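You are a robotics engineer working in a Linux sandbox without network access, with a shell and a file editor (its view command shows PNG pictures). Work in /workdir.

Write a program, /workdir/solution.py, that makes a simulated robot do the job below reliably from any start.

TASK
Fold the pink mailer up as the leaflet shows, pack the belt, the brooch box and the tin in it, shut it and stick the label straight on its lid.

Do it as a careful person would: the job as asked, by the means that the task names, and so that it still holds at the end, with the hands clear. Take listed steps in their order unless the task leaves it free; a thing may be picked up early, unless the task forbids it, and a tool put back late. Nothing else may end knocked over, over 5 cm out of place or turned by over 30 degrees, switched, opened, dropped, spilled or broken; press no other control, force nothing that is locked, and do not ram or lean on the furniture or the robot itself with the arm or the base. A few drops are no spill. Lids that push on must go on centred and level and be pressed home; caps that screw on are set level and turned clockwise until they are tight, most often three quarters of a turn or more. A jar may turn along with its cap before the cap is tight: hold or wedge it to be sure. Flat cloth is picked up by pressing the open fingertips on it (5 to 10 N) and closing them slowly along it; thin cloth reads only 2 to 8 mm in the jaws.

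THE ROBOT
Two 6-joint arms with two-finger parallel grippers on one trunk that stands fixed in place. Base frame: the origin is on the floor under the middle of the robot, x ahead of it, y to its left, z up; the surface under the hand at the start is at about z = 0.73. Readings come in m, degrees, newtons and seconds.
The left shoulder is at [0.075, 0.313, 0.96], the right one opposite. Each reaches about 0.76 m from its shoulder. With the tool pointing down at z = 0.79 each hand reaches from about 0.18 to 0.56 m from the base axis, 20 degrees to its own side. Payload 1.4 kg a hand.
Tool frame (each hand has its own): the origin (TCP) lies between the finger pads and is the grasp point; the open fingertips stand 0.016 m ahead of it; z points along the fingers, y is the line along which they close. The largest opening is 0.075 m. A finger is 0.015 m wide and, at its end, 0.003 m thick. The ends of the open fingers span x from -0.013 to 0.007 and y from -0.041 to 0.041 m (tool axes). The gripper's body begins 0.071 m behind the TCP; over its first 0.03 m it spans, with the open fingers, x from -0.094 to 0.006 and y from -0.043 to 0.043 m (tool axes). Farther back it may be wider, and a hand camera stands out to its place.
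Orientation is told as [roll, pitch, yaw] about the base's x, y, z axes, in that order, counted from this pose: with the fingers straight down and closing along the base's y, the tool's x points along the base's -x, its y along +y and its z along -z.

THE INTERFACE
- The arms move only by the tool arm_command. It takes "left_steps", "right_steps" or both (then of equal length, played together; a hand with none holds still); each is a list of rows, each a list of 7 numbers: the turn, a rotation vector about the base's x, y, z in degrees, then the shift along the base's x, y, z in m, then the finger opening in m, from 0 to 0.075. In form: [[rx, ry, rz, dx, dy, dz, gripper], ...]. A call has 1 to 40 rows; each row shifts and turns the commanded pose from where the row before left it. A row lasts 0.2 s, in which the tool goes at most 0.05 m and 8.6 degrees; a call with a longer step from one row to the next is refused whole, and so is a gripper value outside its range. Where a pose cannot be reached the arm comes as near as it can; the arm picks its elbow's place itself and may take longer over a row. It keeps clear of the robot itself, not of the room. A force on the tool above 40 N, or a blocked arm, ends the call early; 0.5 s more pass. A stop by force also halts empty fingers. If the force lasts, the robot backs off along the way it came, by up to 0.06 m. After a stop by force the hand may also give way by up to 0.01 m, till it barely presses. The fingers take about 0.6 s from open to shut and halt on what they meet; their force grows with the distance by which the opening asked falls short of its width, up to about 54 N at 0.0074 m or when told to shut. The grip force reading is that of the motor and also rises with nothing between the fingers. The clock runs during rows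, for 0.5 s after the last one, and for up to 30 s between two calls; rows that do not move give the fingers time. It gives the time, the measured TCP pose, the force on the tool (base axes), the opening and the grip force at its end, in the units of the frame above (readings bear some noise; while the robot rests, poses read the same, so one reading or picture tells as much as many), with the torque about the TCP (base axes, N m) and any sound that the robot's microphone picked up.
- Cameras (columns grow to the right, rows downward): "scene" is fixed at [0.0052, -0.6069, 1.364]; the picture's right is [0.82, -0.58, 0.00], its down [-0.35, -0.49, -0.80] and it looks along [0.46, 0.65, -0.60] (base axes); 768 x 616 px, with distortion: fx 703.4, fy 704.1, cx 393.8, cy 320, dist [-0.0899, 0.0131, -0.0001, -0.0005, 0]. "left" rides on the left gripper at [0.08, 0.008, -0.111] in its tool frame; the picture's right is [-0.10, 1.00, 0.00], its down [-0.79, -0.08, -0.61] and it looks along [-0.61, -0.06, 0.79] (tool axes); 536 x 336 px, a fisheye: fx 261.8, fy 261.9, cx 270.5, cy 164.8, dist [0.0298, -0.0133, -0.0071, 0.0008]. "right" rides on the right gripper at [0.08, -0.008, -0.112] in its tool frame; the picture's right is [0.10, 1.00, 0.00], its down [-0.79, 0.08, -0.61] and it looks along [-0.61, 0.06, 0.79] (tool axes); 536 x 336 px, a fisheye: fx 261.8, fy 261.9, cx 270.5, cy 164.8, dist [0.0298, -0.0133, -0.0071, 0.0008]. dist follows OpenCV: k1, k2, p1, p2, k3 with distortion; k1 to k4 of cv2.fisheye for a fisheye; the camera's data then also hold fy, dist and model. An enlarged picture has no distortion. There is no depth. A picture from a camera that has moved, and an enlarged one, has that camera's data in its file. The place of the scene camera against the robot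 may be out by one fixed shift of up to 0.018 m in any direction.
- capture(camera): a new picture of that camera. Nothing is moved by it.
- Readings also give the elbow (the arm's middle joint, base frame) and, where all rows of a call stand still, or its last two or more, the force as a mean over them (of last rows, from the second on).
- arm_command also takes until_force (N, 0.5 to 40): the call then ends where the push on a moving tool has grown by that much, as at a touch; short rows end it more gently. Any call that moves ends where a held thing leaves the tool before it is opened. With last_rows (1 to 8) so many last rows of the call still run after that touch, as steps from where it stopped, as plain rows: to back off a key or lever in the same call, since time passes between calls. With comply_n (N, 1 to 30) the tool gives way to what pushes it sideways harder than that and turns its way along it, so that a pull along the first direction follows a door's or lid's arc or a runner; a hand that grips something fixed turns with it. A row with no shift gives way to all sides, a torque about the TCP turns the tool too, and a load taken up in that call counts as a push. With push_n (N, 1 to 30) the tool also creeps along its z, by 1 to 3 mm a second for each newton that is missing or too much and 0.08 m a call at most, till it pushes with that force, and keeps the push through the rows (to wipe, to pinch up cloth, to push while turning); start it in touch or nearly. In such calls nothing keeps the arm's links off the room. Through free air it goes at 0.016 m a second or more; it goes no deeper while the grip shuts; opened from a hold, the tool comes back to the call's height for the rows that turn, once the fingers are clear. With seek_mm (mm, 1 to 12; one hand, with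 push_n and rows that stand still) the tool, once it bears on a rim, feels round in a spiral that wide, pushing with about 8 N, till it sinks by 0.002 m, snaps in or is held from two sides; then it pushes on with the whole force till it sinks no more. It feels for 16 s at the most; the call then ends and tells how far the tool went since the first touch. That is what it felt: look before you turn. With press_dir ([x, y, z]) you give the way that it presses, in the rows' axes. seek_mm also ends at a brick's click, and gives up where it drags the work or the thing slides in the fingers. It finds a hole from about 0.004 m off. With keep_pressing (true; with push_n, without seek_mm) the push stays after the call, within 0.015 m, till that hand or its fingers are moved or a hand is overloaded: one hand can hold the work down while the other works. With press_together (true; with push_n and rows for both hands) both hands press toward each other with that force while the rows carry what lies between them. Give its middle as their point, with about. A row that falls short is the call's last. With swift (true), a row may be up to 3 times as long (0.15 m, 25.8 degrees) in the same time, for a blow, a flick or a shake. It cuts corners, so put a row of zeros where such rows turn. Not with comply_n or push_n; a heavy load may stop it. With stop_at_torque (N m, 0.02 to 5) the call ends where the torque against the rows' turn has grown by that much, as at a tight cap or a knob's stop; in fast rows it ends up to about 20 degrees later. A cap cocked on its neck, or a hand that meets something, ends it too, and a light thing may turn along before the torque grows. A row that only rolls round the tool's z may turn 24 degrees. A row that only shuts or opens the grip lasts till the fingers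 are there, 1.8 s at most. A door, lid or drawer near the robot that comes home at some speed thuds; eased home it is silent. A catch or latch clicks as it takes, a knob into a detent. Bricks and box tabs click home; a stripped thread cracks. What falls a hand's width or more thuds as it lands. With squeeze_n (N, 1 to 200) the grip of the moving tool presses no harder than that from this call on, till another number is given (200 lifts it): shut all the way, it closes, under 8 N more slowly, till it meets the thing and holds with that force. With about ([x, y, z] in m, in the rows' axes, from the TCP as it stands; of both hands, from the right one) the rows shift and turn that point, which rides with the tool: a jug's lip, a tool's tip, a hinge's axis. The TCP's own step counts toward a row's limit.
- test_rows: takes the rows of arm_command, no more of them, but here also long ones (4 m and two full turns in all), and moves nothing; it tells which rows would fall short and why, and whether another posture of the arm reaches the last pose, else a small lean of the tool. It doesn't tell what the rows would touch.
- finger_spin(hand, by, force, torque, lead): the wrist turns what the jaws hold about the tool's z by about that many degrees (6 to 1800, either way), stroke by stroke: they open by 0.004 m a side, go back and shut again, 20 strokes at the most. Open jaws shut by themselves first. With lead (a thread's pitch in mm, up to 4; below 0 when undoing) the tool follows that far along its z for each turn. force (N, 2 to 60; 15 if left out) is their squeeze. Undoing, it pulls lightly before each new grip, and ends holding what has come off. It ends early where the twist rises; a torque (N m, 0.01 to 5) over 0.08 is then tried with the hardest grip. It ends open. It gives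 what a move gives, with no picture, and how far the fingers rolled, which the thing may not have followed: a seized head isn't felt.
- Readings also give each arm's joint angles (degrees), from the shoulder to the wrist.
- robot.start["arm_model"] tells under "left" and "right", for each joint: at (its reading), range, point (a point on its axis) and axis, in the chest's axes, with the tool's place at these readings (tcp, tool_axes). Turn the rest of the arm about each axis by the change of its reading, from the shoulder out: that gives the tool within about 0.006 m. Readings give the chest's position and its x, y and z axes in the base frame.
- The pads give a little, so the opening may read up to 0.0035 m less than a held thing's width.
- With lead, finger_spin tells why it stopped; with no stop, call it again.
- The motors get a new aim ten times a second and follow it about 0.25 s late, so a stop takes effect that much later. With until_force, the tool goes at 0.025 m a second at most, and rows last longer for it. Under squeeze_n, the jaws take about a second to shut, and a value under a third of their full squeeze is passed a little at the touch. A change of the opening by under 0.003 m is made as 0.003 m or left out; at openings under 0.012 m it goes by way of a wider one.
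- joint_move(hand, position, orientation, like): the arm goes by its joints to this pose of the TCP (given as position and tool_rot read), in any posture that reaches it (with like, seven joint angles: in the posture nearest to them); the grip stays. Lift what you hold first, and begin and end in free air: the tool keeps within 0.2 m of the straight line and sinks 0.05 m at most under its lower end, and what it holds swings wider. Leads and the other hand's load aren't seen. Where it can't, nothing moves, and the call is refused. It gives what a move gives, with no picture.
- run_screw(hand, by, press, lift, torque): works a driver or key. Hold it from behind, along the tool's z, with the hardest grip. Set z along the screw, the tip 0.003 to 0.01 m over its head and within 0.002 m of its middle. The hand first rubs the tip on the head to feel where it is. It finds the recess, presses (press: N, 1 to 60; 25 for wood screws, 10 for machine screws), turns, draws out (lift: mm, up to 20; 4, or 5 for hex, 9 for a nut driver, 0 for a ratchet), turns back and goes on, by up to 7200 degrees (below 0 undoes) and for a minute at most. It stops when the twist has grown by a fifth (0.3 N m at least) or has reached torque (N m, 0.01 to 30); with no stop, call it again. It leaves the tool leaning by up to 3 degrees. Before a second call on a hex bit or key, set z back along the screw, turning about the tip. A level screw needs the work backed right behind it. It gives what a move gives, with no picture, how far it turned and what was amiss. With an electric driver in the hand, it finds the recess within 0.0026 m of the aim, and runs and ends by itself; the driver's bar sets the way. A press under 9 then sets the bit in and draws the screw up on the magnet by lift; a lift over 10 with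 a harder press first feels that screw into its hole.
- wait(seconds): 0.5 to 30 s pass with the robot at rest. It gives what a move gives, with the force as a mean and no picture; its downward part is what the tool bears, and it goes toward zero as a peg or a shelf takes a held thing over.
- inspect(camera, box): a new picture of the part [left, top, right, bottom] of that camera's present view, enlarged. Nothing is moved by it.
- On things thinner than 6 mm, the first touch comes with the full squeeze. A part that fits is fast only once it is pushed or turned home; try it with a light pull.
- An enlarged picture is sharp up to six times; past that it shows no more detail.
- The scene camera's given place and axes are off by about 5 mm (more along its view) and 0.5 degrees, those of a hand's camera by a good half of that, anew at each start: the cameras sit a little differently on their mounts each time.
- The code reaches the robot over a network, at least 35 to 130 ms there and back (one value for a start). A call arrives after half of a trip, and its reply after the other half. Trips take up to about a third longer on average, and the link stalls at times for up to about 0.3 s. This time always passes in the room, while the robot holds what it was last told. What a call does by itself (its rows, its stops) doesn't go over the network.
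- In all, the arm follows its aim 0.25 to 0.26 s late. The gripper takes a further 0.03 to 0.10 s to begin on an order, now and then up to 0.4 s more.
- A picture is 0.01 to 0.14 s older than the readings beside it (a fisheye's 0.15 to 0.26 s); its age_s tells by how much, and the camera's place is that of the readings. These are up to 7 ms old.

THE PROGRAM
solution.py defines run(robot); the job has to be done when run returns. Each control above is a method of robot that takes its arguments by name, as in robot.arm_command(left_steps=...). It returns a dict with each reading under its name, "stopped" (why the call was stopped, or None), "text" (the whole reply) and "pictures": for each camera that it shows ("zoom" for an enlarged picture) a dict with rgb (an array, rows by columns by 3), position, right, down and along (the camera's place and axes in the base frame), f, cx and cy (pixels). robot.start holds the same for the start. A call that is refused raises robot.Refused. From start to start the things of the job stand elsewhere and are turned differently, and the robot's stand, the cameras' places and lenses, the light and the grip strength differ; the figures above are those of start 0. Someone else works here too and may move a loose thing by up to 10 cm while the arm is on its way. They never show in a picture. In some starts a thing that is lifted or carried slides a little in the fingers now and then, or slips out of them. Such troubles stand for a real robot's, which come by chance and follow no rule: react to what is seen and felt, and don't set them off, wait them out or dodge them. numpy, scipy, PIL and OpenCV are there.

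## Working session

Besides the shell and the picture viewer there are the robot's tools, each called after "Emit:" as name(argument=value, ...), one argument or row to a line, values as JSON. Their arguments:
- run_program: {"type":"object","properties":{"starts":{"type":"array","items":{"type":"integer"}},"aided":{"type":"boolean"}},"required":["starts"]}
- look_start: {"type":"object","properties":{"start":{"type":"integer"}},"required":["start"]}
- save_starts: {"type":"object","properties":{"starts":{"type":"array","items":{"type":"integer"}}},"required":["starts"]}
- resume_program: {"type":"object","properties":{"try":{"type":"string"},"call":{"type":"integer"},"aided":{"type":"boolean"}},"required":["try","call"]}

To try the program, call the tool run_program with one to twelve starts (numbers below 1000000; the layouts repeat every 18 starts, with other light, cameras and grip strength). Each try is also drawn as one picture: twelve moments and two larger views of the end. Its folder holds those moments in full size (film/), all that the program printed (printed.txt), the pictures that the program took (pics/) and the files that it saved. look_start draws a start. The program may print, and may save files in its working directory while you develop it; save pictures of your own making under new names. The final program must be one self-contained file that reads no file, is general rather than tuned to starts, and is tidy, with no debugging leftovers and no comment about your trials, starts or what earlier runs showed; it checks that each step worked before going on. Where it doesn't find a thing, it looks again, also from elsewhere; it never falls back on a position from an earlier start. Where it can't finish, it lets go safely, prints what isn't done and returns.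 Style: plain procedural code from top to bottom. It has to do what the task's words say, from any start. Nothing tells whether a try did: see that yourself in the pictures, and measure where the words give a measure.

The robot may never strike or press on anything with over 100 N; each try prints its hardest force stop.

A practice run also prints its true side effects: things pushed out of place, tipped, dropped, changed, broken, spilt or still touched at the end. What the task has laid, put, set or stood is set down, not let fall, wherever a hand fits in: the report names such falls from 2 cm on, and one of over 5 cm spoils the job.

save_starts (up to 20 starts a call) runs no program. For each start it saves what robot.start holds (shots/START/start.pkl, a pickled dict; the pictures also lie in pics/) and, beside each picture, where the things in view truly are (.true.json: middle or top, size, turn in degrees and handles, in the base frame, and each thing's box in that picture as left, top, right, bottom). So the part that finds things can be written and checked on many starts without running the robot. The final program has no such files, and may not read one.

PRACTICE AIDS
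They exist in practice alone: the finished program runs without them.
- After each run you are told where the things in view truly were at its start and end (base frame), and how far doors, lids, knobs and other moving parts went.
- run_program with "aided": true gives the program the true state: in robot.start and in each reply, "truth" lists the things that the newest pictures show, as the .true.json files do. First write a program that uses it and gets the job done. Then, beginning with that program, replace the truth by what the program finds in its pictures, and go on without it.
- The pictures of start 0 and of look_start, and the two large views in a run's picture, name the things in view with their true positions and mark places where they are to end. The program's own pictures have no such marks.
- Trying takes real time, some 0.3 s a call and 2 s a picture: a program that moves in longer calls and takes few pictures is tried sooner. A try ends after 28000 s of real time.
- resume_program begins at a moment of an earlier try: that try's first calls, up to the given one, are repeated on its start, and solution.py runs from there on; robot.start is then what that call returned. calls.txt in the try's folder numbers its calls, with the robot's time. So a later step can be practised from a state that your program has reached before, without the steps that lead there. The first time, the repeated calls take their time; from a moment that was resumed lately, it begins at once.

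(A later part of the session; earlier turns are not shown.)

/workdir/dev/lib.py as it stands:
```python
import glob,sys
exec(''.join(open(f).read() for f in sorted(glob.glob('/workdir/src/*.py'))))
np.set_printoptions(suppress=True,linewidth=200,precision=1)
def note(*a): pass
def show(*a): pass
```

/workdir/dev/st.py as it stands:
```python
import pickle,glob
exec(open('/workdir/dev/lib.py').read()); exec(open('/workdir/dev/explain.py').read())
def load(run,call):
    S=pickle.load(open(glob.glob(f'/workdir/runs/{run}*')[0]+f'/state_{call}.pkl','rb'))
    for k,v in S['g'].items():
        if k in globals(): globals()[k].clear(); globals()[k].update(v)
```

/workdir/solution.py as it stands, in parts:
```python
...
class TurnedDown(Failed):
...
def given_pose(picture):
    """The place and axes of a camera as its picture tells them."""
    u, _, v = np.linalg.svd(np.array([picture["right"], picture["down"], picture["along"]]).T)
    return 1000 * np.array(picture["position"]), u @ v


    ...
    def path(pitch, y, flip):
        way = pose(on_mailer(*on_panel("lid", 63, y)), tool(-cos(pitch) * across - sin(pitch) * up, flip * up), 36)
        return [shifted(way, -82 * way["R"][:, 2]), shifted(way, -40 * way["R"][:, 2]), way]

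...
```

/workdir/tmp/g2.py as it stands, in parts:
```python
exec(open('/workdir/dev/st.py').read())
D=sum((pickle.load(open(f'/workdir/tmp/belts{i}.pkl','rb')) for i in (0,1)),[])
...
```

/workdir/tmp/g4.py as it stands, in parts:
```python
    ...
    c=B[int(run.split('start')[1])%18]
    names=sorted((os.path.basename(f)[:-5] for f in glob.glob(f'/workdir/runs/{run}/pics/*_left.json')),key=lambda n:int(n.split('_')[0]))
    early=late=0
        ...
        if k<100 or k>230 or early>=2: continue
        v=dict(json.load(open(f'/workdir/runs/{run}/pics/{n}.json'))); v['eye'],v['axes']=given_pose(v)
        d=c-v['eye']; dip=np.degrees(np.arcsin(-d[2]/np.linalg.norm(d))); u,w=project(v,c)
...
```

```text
truly, at the end (base frame, m): label middle [0.387, -0.055, 0.792], turned -94.0 degrees; label feeder middle [0.505, -0.383, 0.767], turned -107.0 degrees; pink mailer right wall top middle [0.383, -0.12, 0.793], turned to 89.7 degrees (shut 90.0, open 0.0); pink mailer right outer wall middle [0.383, -0.123, 0.762], turned to 89.5 degrees (shut 90.0, open 0.0); pink mailer right inner wall middle [0.383, -0.116, 0.763], turned to 89.6 degrees (shut 90.0, open 0.0); pink mailer right lid wing middle [0.385, -0.111, 0.768], turned to 91.0 degrees (shut 90.0, open 0.0); pink mailer left wall top middle [0.394, 0.05, 0.793], turned to 87.7 degrees (shut 90.0, open 0.0); pink mailer lid middle [0.389, -0.035, 0.79], turned to 91.3 degrees (shut 90.0, open 0.0); order tray middle [0.535, 0.2, 0.736], turned -4.0 degrees; pink mailer front wall middle [0.334, -0.031, 0.762], turned to 89.3 degrees (shut 90.0, open 0.0); pink mailer left outer wall middle [0.394, 0.054, 0.762], turned to 89.5 degrees (shut 90.0, open 0.0); pink mailer left inner wall middle [0.394, 0.047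, 0.763], turned to 91.6 degrees (shut 90.0, open 0.0); pink mailer left lid wing middle [0.394, 0.042, 0.768], turned to 91.8 degrees (shut 90.0, open 0.0); pink mailer back wall middle [0.442, -0.038, 0.762], turned to 91.1 degrees (shut 90.0, open 0.0)
truly, parts that move: pink mailer right outer wall turns from 90 (shut) to 0 (open) degrees: -0 at the start, -0 to 90.4 on the way, 89.5 at the end; pink mailer right front ear turns from 90 (shut) to 0 (open) degrees: -0 at the start, -23.3 to 160.2 on the way, 89.5 at the end; pink mailer front wall turns from 90 (shut) to 0 (open) degrees: 0 at the start, 0 to 144.8 on the way, 89.3 at the end; pink mailer right wall top turns from 90 (shut) to 0 (open) degrees: 0 at the start, -0.5 to 98.3 on the way, 89.7 at the end; pink mailer left inner wall turns from 90 (shut) to 0 (open) degrees: 0 at the start, -0.1 to 108 on the way, 91.6 at the end; pink mailer right back ear turns from 90 (shut) to 0 (open) degrees: 0 at the start, -10.8 to 154.4 on the way, 89.5 at the end; pink mailer back wall turns from 90 (shut) to 0 (open) degrees: -0 at the start, -0 to 141.4 on the way, 91.1 at the end; pink mailer right inner wall turns from 90 (shut) to 0 (open) degrees: 0 at the start, 0 to 109.4 on the way, 89.6 at the end
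Trouble: the arms cannot make a move: right hand would fall short: row 2 (row 2: the arm would meet the other arm; short by 0.007 m and 1.0 degrees; no clear posture reaches the last pose from here; it does with the tool turned by [2.0, -15.0, -2.0] degrees about the base axes)
The mailer is folded, packed, shut and labelled.

start 1043: the program ran to its end; ended at 2070 s after 1632 calls; force stops 0; side effects: none; picture: runs/110_start1043/film.png
truly, at the start (base frame, m): pink mailer middle [0.442, -0.047, 0.731], turned -81.0 degrees; belt middle [0.737, 0.32, 0.744], turned 81.0 degrees; pink mailer inside top [0.446, -0.047, 0.733], turned -81.0 degrees; brooch box middle [0.658, 0.333, 0.744], turned 85.0 degrees; tin middle [0.579, 0.346, 0.744], turned 81.0 degrees; label middle [0.542, -0.24, 0.805], turned -121.0 degrees; pink mailer left inner wall middle [0.415, 0.137, 0.731], turned to 0.0 degrees (shut 90.0, open 0.0); pink mailer left wall top middle [0.42, 0.104, 0.731], turned to 0.0 degrees (shut 90.0, open 0.0); pink mailer left front ear middle [0.344, 0.048, 0.731], turned to -0.0 degrees (shut 90.0, open 0.0); pink mailer left outer wall middle [0.425, 0.07, 0.731], turned to -0.0 degrees (shut 90.0, open 0.0); pink mailer right inner wall middle [0.47, -0.232, 0.731], turned to 0.0 degrees (shut 90.0, open 0.0); label feeder middle [0.58, -0.263, 0.767], turned -121.0 degrees; pink mailer right wall top middle [0.465, -0.199, 0.731], turned to 0.0 degrees (shut 90.0, open 0.0); pink mailer left back ear middle [0.508, 0.072, 0.731], turned to 0.0 degrees (shut 90.0, open 0.0); pink mailer right front ear middle [0.376, -0.167, 0.731], turned to -0.0 degrees (shut 90.0, open 0.0); pink mailer right outer wall middle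 [0.46, -0.165, 0.731], turned to -0.0 degrees (shut 90.0, open 0.0)
truly, at the end (base frame, m): label middle [0.381, -0.024, 0.792], turned -91.0 degrees; pink mailer right wall top middle [0.379, -0.086, 0.793], turned to 89.6 degrees (shut 90.0, open 0.0); pink mailer left wall top middle [0.382, 0.085, 0.793], turned to 87.5 degrees (shut 90.0, open 0.0); pink mailer right outer wall middle [0.379, -0.089, 0.762], turned to 89.5 degrees (shut 90.0, open 0.0); pink mailer right inner wall middle [0.379, -0.082, 0.763], turned to 89.8 degrees (shut 90.0, open 0.0); pink mailer left outer wall middle [0.382, 0.088, 0.762], turned to 89.5 degrees (shut 90.0, open 0.0); pink mailer right lid wing middle [0.38, -0.078, 0.768], turned to 89.0 degrees (shut 90.0, open 0.0); pink mailer left inner wall middle [0.382, 0.081, 0.763], turned to 91.8 degrees (shut 90.0, open 0.0); pink mailer left lid wing middle [0.383, 0.077, 0.768], turned to 89.0 degrees (shut 90.0, open 0.0); label feeder middle [0.58, -0.263, 0.767], turned -122.0 degrees; pink mailer lid middle [0.381, 0.0, 0.79], turned to 91.4 degrees (shut 90.0, open 0.0); pink mailer front wall middle [0.326, 0.0, 0.762], turned to 89.3 degrees (shut 90.0, open 0.0)
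truly, parts that move: pink mailer left inner wall turns from 90 (shut) to 0 (open) degrees: 0 at the start, 0 to 109.3 on the way, 91.8 at the end; pink mailer left wall top turns from 90 (shut) to 0 (open) degrees: 0 at the start, 0 to 90.7 on the way, 87.5 at the end; pink mailer left front ear turns from 90 (shut) to 0 (open) degrees: -0 at the start, -10.4 to 159 on the way, 89.5 at the end; pink mailer left outer wall turns from 90 (shut) to 0 (open) degrees: -0 at the start, -0.1 to 90.6 on the way, 89.5 at the end; pink mailer right inner wall turns from 90 (shut) to 0 (open) degrees: 0 at the start, 0 to 105.1 on the way, 89.8 at the end; pink mailer right wall top turns from 90 (shut) to 0 (open) degrees: 0 at the start, -0.3 to 98.2 on the way, 89.6 at the end; pink mailer left back ear turns from 90 (shut) to 0 (open) degrees: 0 at the start, -9.7 to 151.2 on the way, 89.5 at the end; pink mailer right front ear turns from 90 (shut) to 0 (open) degrees: -0 at the start, -10.4 to 160.7 on the way, 89.5 at the end
The mailer is folded, packed, shut and labelled.

start 1045: the program ran to its end; ended at 2276 s after 1805 calls; force stops 0; side effects: none; picture: runs/110_start1045/film.png
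truly, at the start (base frame, m): pink mailer middle [0.47, -0.051, 0.731], turned -54.0 degrees; belt middle [0.566, 0.288, 0.744], turned 66.0 degrees; pink mailer inside top [0.473, -0.048, 0.733], turned -54.0 degrees; brooch box middle [0.492, 0.32, 0.744], turned 70.0 degrees; tin middle [0.419, 0.352, 0.744], turned 66.0 degrees; label middle [0.54, -0.382, 0.805], turned -89.0 degrees; label feeder middle [0.585, -0.381, 0.767], turned -89.0 degrees; pink mailer right front ear middle [0.467, -0.187, 0.731], turned to -0.0 degrees (shut 90.0, open 0.0); order tray middle [0.492, 0.32, 0.736], turned 66.0 degrees; yellow t-shirt middle [0.685, -0.575, 0.736], its own corners (two of the hem, then the upper outer ends) [[0.519, -0.699, 0.732], [0.851, -0.699, 0.732], [0.754, -0.596, 0.735], [0.616, -0.591, 0.735]], the middle of its top edge [0.685, -0.675, 0.736], 51% lying open; pink mailer right inner wall middle [0.58, -0.201, 0.731], turned to 0.0 degrees (shut 90.0, open 0.0); pink mailer right wall top middle [0.56, -0.174, 0.731], turned to 0.0 degrees (shut 90.0, open 0.0); pink mailer right outer wall middle [0.54, -0.147, 0.731], turned to -0.0 degrees (shut 90.0, open 0.0); pink mailer front wall middle [0.402, -0.1, 0.731], turned to 0.0 degrees (shut 90.0, open 0.0)
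truly, at the end (base frame, m): label middle [0.368, -0.055, 0.792], turned -95.0 degrees; order tray middle [0.492, 0.32, 0.736], turned 66.0 degrees; pink mailer right wall top middle [0.365, -0.116, 0.792], turned to 90.5 degrees (shut 90.0, open 0.0); pink mailer right outer wall middle [0.365, -0.12, 0.762], turned to 89.5 degrees (shut 90.0, open 0.0); pink mailer right inner wall middle [0.365, -0.113, 0.762], turned to 88.8 degrees (shut 90.0, open 0.0); pink mailer right lid wing middle [0.367, -0.108, 0.768], turned to 91.1 degrees (shut 90.0, open 0.0); pink mailer left wall top middle [0.379, 0.053, 0.793], turned to 89.2 degrees (shut 90.0, open 0.0); pink mailer left outer wall middle [0.38, 0.057, 0.762], turned to 89.5 degrees (shut 90.0, open 0.0); label feeder middle [0.585, -0.381, 0.767], turned -89.0 degrees; pink mailer left inner wall middle [0.379, 0.05, 0.763], turned to 90.1 degrees (shut 90.0, open 0.0); pink mailer lid middle [0.373, -0.031, 0.79], turned to 91.4 degrees (shut 90.0, open 0.0); pink mailer front wall middle [0.318, -0.027, 0.762], turned to 89.3 degrees (shut 90.0, open 0.0); pink mailer back wall middle [0.426, -0.036, 0.762], turned to 91.1 degrees (shut 90.0, open 0.0)
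truly, parts that move: pink mailer right front ear turns from 90 (shut) to 0 (open) degrees: -0 at the start, -13.2 to 161.3 on the way, 89.5 at the end; pink mailer right inner wall turns from 90 (shut) to 0 (open) degrees: 0 at the start, 0 to 108.7 on the way, 88.8 at the end; pink mailer right wall top turns from 90 (shut) to 0 (open) degrees: 0 at the start, -0.2 to 98.4 on the way, 90.5 at the end; pink mailer right outer wall turns from 90 (shut) to 0 (open) degrees: -0 at the start, -0.1 to 90.4 on the way, 89.5 at the end; pink mailer front wall turns from 90 (shut) to 0 (open) degrees: 0 at the start, -0.6 to 141.2 on the way, 89.3 at the end; pink mailer left inner wall turns from 90 (shut) to 0 (open) degrees: 0 at the start, 0 to 109.7 on the way, 90.1 at the end; pink mailer left wall top turns from 90 (shut) to 0 (open) degrees: 0 at the start, -0.2 to 91.7 on the way, 89.2 at the end; pink mailer left outer wall turns from 90 (shut) to 0 (open) degrees: -0 at the start, -0 to 90.7 on the way, 89.5 at the end
The mailer is folded, packed, shut and labelled.

start 1046: the program ran to its end; ended at 2612 s after 1966 calls; force stops 0; side effects: none; picture: runs/110_start1046/film.png
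truly, at the start (base frame, m): pink mailer middle [0.272, 0.052, 0.731], turned -105.0 degrees; belt middle [0.188, 0.49, 0.744], turned -145.0 degrees; pink mailer inside top [0.276, 0.051, 0.733], turned -105.0 degrees; brooch box middle [0.234, 0.425, 0.744], turned -141.0 degrees; tin middle [0.28, 0.36, 0.744], turned -145.0 degrees; label middle [0.34, -0.265, 0.805], turned -69.0 degrees; pink mailer right outer wall middle [0.241, -0.063, 0.731], turned to -0.0 degrees (shut 90.0, open 0.0); pink mailer back wall middle [0.354, 0.03, 0.731], turned to -0.0 degrees (shut 90.0, open 0.0); pink mailer right back ear middle [0.324, -0.075, 0.731], turned to 0.0 degrees (shut 90.0, open 0.0); pink mailer right wall top middle [0.232, -0.095, 0.731], turned to 0.0 degrees (shut 90.0, open 0.0); pink mailer front wall middle [0.191, 0.074, 0.731], turned to 0.0 degrees (shut 90.0, open 0.0); pink mailer right front ear middle [0.163, -0.031, 0.731], turned to -0.0 degrees (shut 90.0, open 0.0); order tray middle [0.234, 0.425, 0.736], turned -145.0 degrees; pink mailer right inner wall middle [0.223, -0.128, 0.731], turned to 0.0 degrees (shut 90.0, open 0.0); pink mailer right lid wing middle [0.408, -0.088, 0.731], turned to 0.0 degrees (shut 90.0, open 0.0); pink mailer lid middle [0.434, 0.008, 0.731], turned to -0.0 degrees (shut 90.0, open 0.0)
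truly, at the end (base frame, m): label middle [0.365, -0.046, 0.792], turned -85.0 degrees; order tray middle [0.234, 0.425, 0.736], turned -145.0 degrees; label feeder middle [0.382, -0.249, 0.767], turned -69.0 degrees; yellow t-shirt middle [0.485, -0.475, 0.736], its own corners (two of the hem, then the upper outer ends) [[0.319, -0.599, 0.732], [0.651, -0.599, 0.732], [0.554, -0.496, 0.735], [0.416, -0.491, 0.735]], the middle of its top edge [0.485, -0.575, 0.736], 51% lying open; pink mailer right wall top middle [0.372, -0.101, 0.793], turned to 88.5 degrees (shut 90.0, open 0.0); pink mailer right outer wall middle [0.373, -0.104, 0.762], turned to 89.5 degrees (shut 90.0, open 0.0); pink mailer left wall top middle [0.354, 0.068, 0.793], turned to 88.5 degrees (shut 90.0, open 0.0); pink mailer right inner wall middle [0.372, -0.097, 0.763], turned to 90.8 degrees (shut 90.0, open 0.0); pink mailer right lid wing middle [0.373, -0.093, 0.768], turned to 89.0 degrees (shut 90.0, open 0.0); pink mailer left outer wall middle [0.354, 0.072, 0.762], turned to 89.5 degrees (shut 90.0, open 0.0); pink mailer left inner wall middle [0.354, 0.065, 0.763], turned to 90.8 degrees (shut 90.0, open 0.0); pink mailer left lid wing middle [0.356, 0.061, 0.768], turned to 89.0 degrees (shut 90.0, open 0.0); pink mailer front wall middle [0.309, -0.022, 0.762], turned to 89.3 degrees (shut 90.0, open 0.0); pink mailer tuck flap middle [0.312, -0.022, 0.761], turned to 88.1 degrees (shut 90.0, open 0.0); pink mailer lid middle [0.364, -0.016, 0.79], turned to 91.4 degrees (shut 90.0, open 0.0)
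truly, parts that move: pink mailer right outer wall turns from 90 (shut) to 0 (open) degrees: -0 at the start, -2.1 to 90.4 on the way, 89.5 at the end; pink mailer back wall turns from 90 (shut) to 0 (open) degrees: -0 at the start, -0 to 141.8 on the way, 91.1 at the end; pink mailer right back ear turns from 90 (shut) to 0 (open) degrees: 0 at the start, -11.7 to 160.4 on the way, 89.5 at the end; pink mailer right wall top turns from 90 (shut) to 0 (open) degrees: 0 at the start, -0.3 to 98.5 on the way, 88.5 at the end; pink mailer front wall turns from 90 (shut) to 0 (open) degrees: 0 at the start, 0 to 141.9 on the way, 89.3 at the end; pink mailer right front ear turns from 90 (shut) to 0 (open) degrees: -0 at the start, -14.6 to 151 on the way, 89.5 at the end; pink mailer right inner wall turns from 90 (shut) to 0 (open) degrees: 0 at the start, 0 to 104.3 on the way, 90.8 at the end; pink mailer right lid wing turns from 90 (shut) to 0 (open) degrees: 0 at the start, -0.7 to 155 on the way, 89 at the end
The mailer is folded, packed, shut and labelled.
```

```bash
cd /workdir; cmp solution.py runs/110_start1030/solution.py && echo same; ls runs/110_start1030/film
python3 - <<'EOF'
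import numpy as np
# label (x, y, yaw), left and right outer wall middles, lid middle
D={1030:((387,-28,-78),(360,82),(398,-91),(379,-4)),1031:((386,-9,-78),(360,105),(397,-68),(379,18)),1032:((355,-15,-90),(357,94),(352,-83),(355,6)),
1033:((408,-42,-93),(412,69),(401,-107),(407,-19)),1035:((391,-18,-78),(357,96),(398,-76),(378,10)),1036:((361,-37,-89),(359,72),(360,-105),(360,-16)),
1039:((374,-36,-93),(381,74),(373,-103),(377,-15)),1040:((367,-52,-89),(369,57),(368,-120),(369,-32)),1041:((387,-55,-94),(394,54),(383,-123),(389,-35)),
1043:((381,-24,-91),(382,88),(379,-89),(381,0)),1045:((368,-55,-95),(380,57),(365,-120),(373,-31)),1046:((365,-46,-85),(354,72),(373,-104),(364,-16))}
for s,(l,a,b,m) in D.items():
    d=np.subtract(b,a); y=np.degrees(np.arctan2(d[1],d[0])); X=d/np.linalg.norm(d); Y=np.array([-X[1],X[0]]); o=np.subtract(l[:2],m)
    print(s,'skew %.1f'%(l[2]-y),'off %.0f %.0f'%(o@X,o@Y))
EOF
cat > tmp/h1.py <<'EOF'
exec(open('/workdir/dev/st.py').read())
import json,os
rows=[]
for run in sorted(glob.glob('/workdir/runs/110_start*')):
    names=sorted((os.path.basename(f)[:-5] for f in glob.glob(run+'/pics/*_left.json')),key=lambda n:int(n.split('_')[0]))
    best=None
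    for n in names:
        if int(n.split('_')[0])<1000: continue
        v=json.load(open(f'{run}/pics/{n}.json')); eye,ax=given_pose(v)
        im=cv2.imread(f'{run}/pics/{n}.png'); t=np.log(cv2.GaussianBlur(im.astype(np.float32),(0,0),1)+8)
        green=(t[...,1]-np.maximum(t[...,0],t[...,2])>.3)[20:230,120:420].sum()
        if ax[2,2]<-.7 and abs(eye[1])<200 and green>500: best=(n,im)
    n,im=best; im=np.ascontiguousarray(im[:250,70:470]); cv2.putText(im,run[-4:]+' '+n,(2,16),0,.55,(0,255,255),1); rows.append(im)
cv2.imwrite('/workdir/tmp/in.png',np.vstack([np.hstack(rows[i:i+4]) for i in range(0,12,4)]))
EOF
python3 tmp/h1.py; python3 -c "
import cv2; print(cv2.imread('/workdir/runs/110_start1030/film.png').shape)"
```

```text
same
00_0s.png
01_54s.png
02_105s.png
03_196s.png
04_323s.png
05_500s.png
06_726s.png
07_897s.png
08_1103s.png
09_1452s.png
10_1791s.png
11_2198s.png
1030 skew -0.4 off 25 3
1031 skew -0.1 off 28 1
1032 skew 1.6 off 21 1
1033 skew 0.6 off 23 2
1035 skew -1.4 off 30 6
1036 skew 0.7 off 21 1
1039 skew -0.4 off 21 -2
1040 skew 1.3 off 20 -2
1041 skew -0.4 off 20 -1
1043 skew -0.0 off 24 0
1045 skew -0.2 off 24 -3
1046 skew -1.2 off 30 -2
(1000, 1280, 3)Traceback (most recent call last):
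  File "/workdir/tmp/h1.py", line 13, in <module>
    n,im=best; im=np.ascontiguousarray(im[:250,70:470]); cv2.putText(im,run[-4:]+' '+n,(2,16),0,.55,(0,255,255),1); rows.append(im)
    ^^^^
TypeError: cannot unpack non-iterable NoneType object
```

View /workdir/tmp/in.png

```text
The path /workdir/tmp/in.png does not exist. Please provide a valid path.
```

View /workdir/runs/110_start1045/film.png

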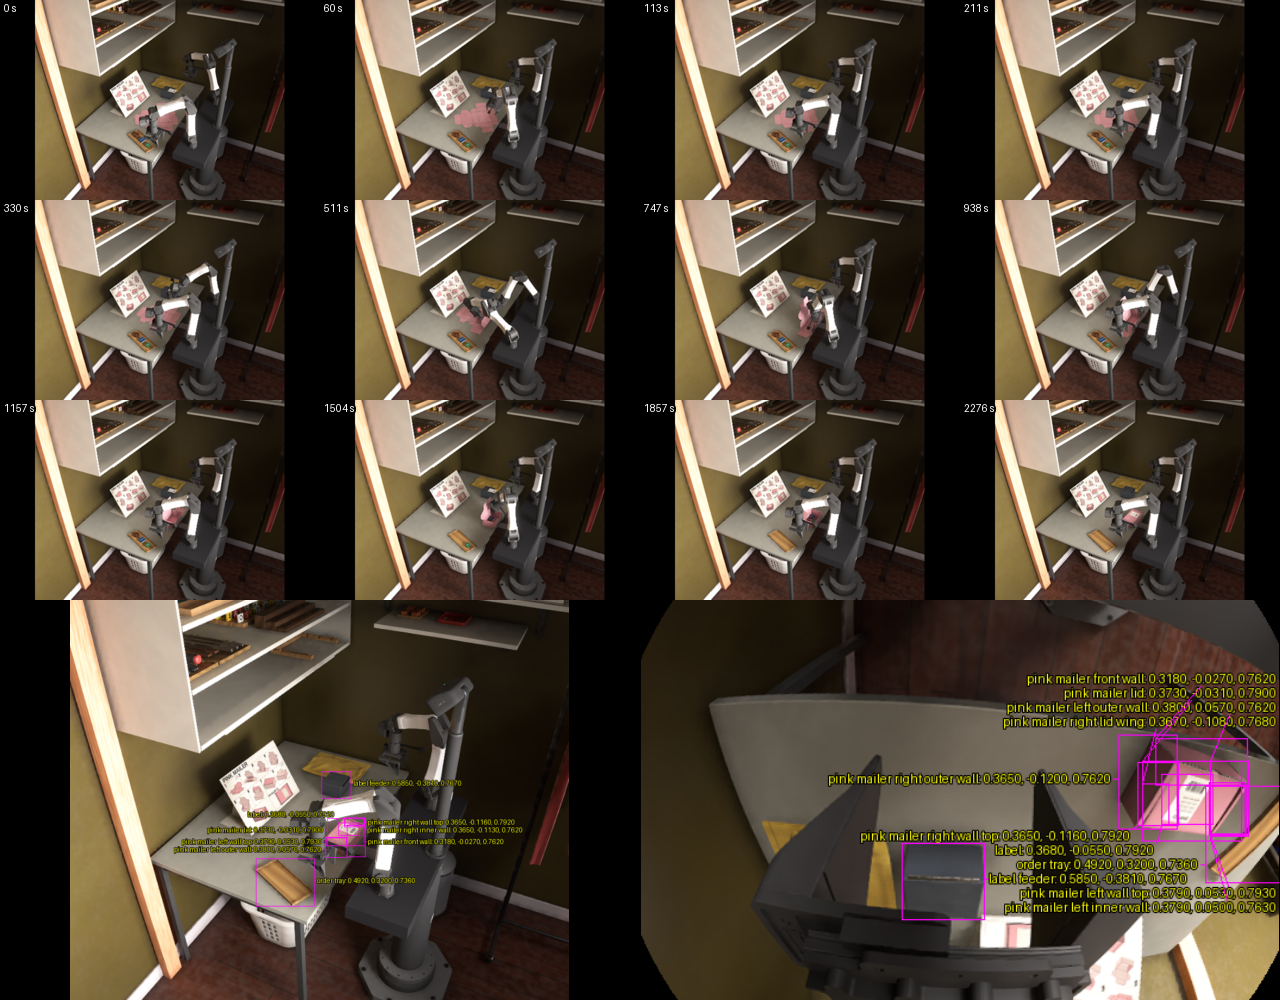

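```bash
cd /workdir; cat > tmp/h1.py <<'EOF'
exec(open('/workdir/dev/st.py').read())
import json,os
rows=[];ends=[]
for run in sorted(glob.glob('/workdir/runs/110_start*')):
    names=sorted((os.path.basename(f)[:-5] for f in glob.glob(run+'/pics/*_left.json')),key=lambda n:int(n.split('_')[0]))
    best=None
    for n in names:
        if int(n.split('_')[0])<1000: continue
        v=json.load(open(f'{run}/pics/{n}.json')); eye,ax=given_pose(v)
        im=cv2.imread(f'{run}/pics/{n}.png'); t=np.log(cv2.GaussianBlur(im.astype(np.float32),(0,0),1)+8)
        green=(t[...,1]-np.maximum(t[...,0],t[...,2])>.17)[20:230,150:390].sum()
        if ax[2,2]<-.6 and abs(eye[1])<130 and green>250 and eye[2]<1060: best=(n,im)
    for (n,im),out in ((best or (n,0*im),rows),((names[-1],cv2.imread(f'{run}/pics/{names[-1]}.png')),ends)):
        im=cv2.resize(np.ascontiguousarray(im[:230,110:430]),(400,288),interpolation=cv2.INTER_CUBIC); cv2.putText(im,run[-4:]+' '+n,(2,16),0,.55,(0,255,255),1); out.append(im)
for a,f in((rows,'in'),(ends,'end')): cv2.imwrite(f'/workdir/tmp/{f}.png',np.vstack([np.hstack(a[i:i+4]) for i in range(0,12,4)]))
EOF
python3 tmp/h1.py; grep -n "#" solution.py | grep -v "# ------" | cut -c1-160; grep -nE "open\(|pickle|truth|import " solution.py; wc -l solution.py
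```

```text
99:# A pose is that of the middle of the fingertips, which stand TIP ahead of the robot's TCP.
100:# These functions take one pose or an array of them.
108:STIFFNESS = vec(80, 80, 80, 10, 10, 10) * np.pi / 180      # N m a degree
174:# Paths are planned for the true fingertips. The commands differ from them by the calibrated
175:# errors of the joints, by what the soft joints need to push with a given force, and by their friction.
178:# Rows: the joints' offsets, their sag for each N m, and the shift and turn of the camera on its mount.
181:FLEX = vec(0.06, 0.06, 0.07, 0.45, 0.4, 0.4)             # degrees a N m by which the links give, unseen by the motors
182:FRICTION = vec(0.2, 0.45, 0.4, 0.35, 0.25, 0.25)       # degrees by which a joint trails its command
183:# By how much a command may lead each joint, the fingertips, and these beyond 4 mm a newton, before the arm counts as blocked.
535:# Balls along the arm, as mixtures of the shoulder, the elbow, the wrist and the wrist's centre.
538:# The room that each ball should keep from the card, which the fingertips are meant to touch.
540:# Boxes are (middle, axes, half size).
675:        # The robot's guard reckons with the opening that the fingers have when a call begins.
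1267:# A thing is found where its colour stands out most along its outline. Colours are logarithms, which the light only shifts.
1509:# A hand that is at work has a way out, by which it leaves when it is done or when something goes wrong.
2291:    # The side flap only passes the lid's wing if the back wall leans out a little.
2324:# Each thing's width, the tilt at which the hand clears the lid and the front wall, where it is set down, and its side.
2664:LABEL_FREE = 60.0       # how much of the label hangs from the fingertips
7:import re
8:from itertools import islice, product
10:import cv2
11:import numpy as np
12:from scipy.optimize import least_squares
13:from scipy.spatial import ConvexHull
14:from scipy.spatial.transform import Rotation
2879 solution.py
```

View /workdir/tmp/in.png

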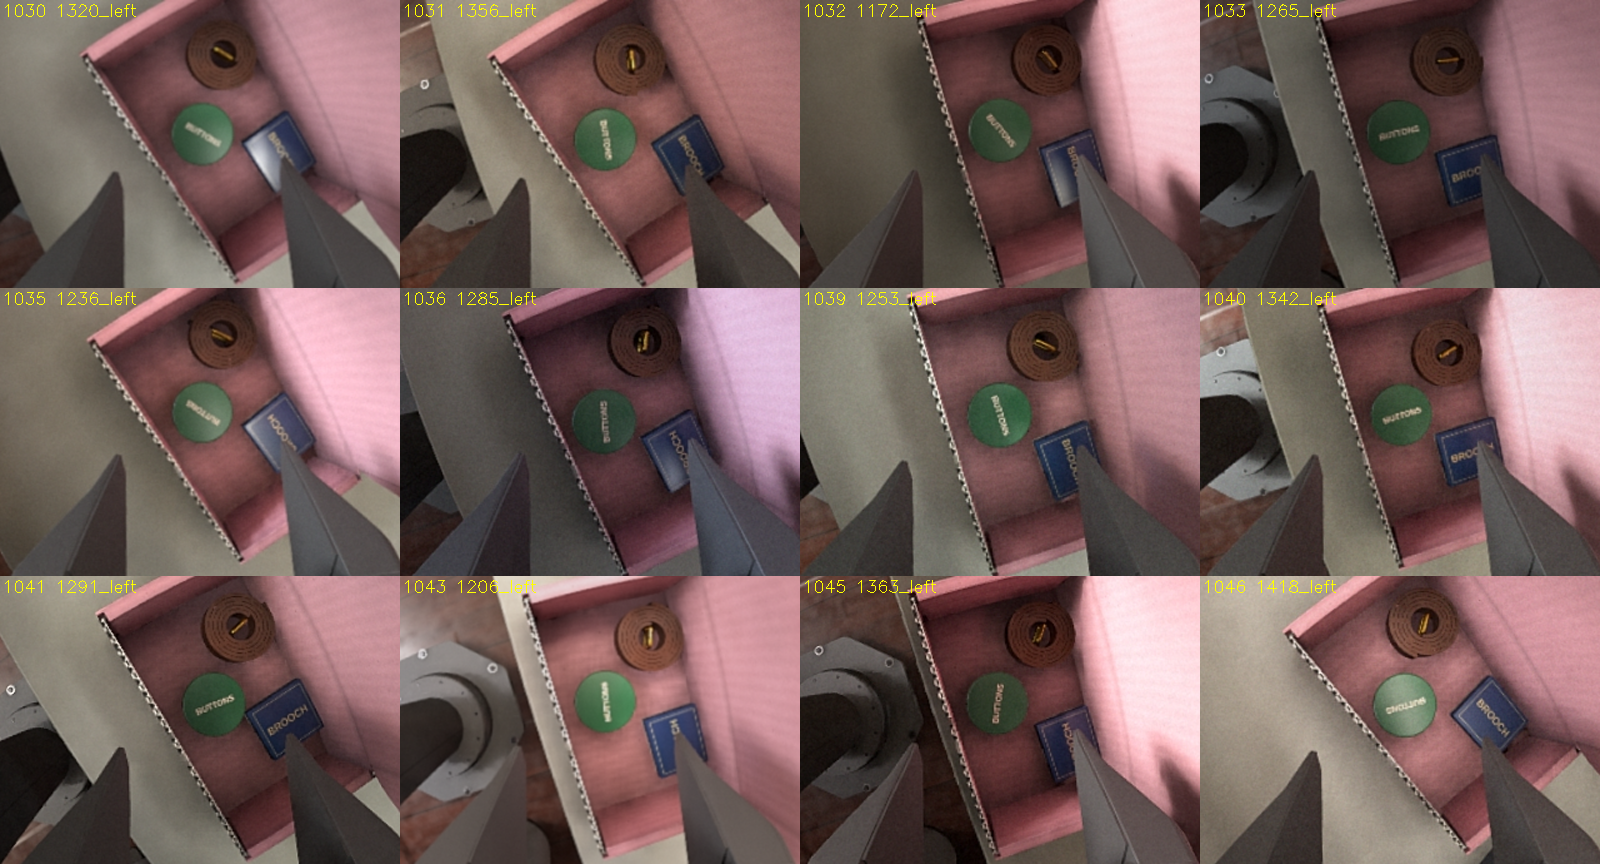

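View /workdir/tmp/end.png

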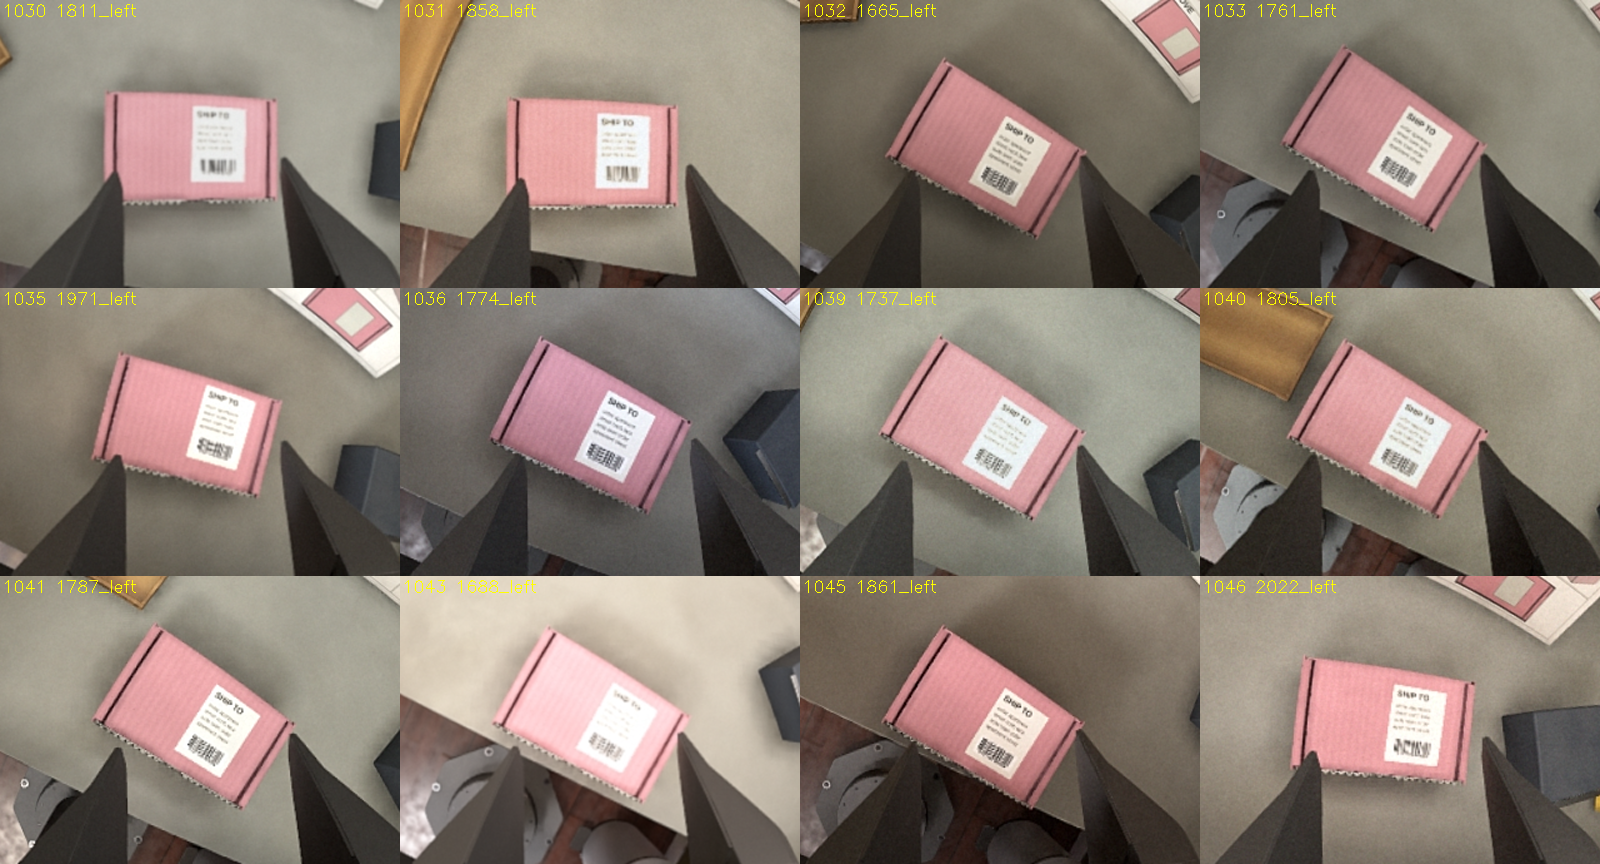

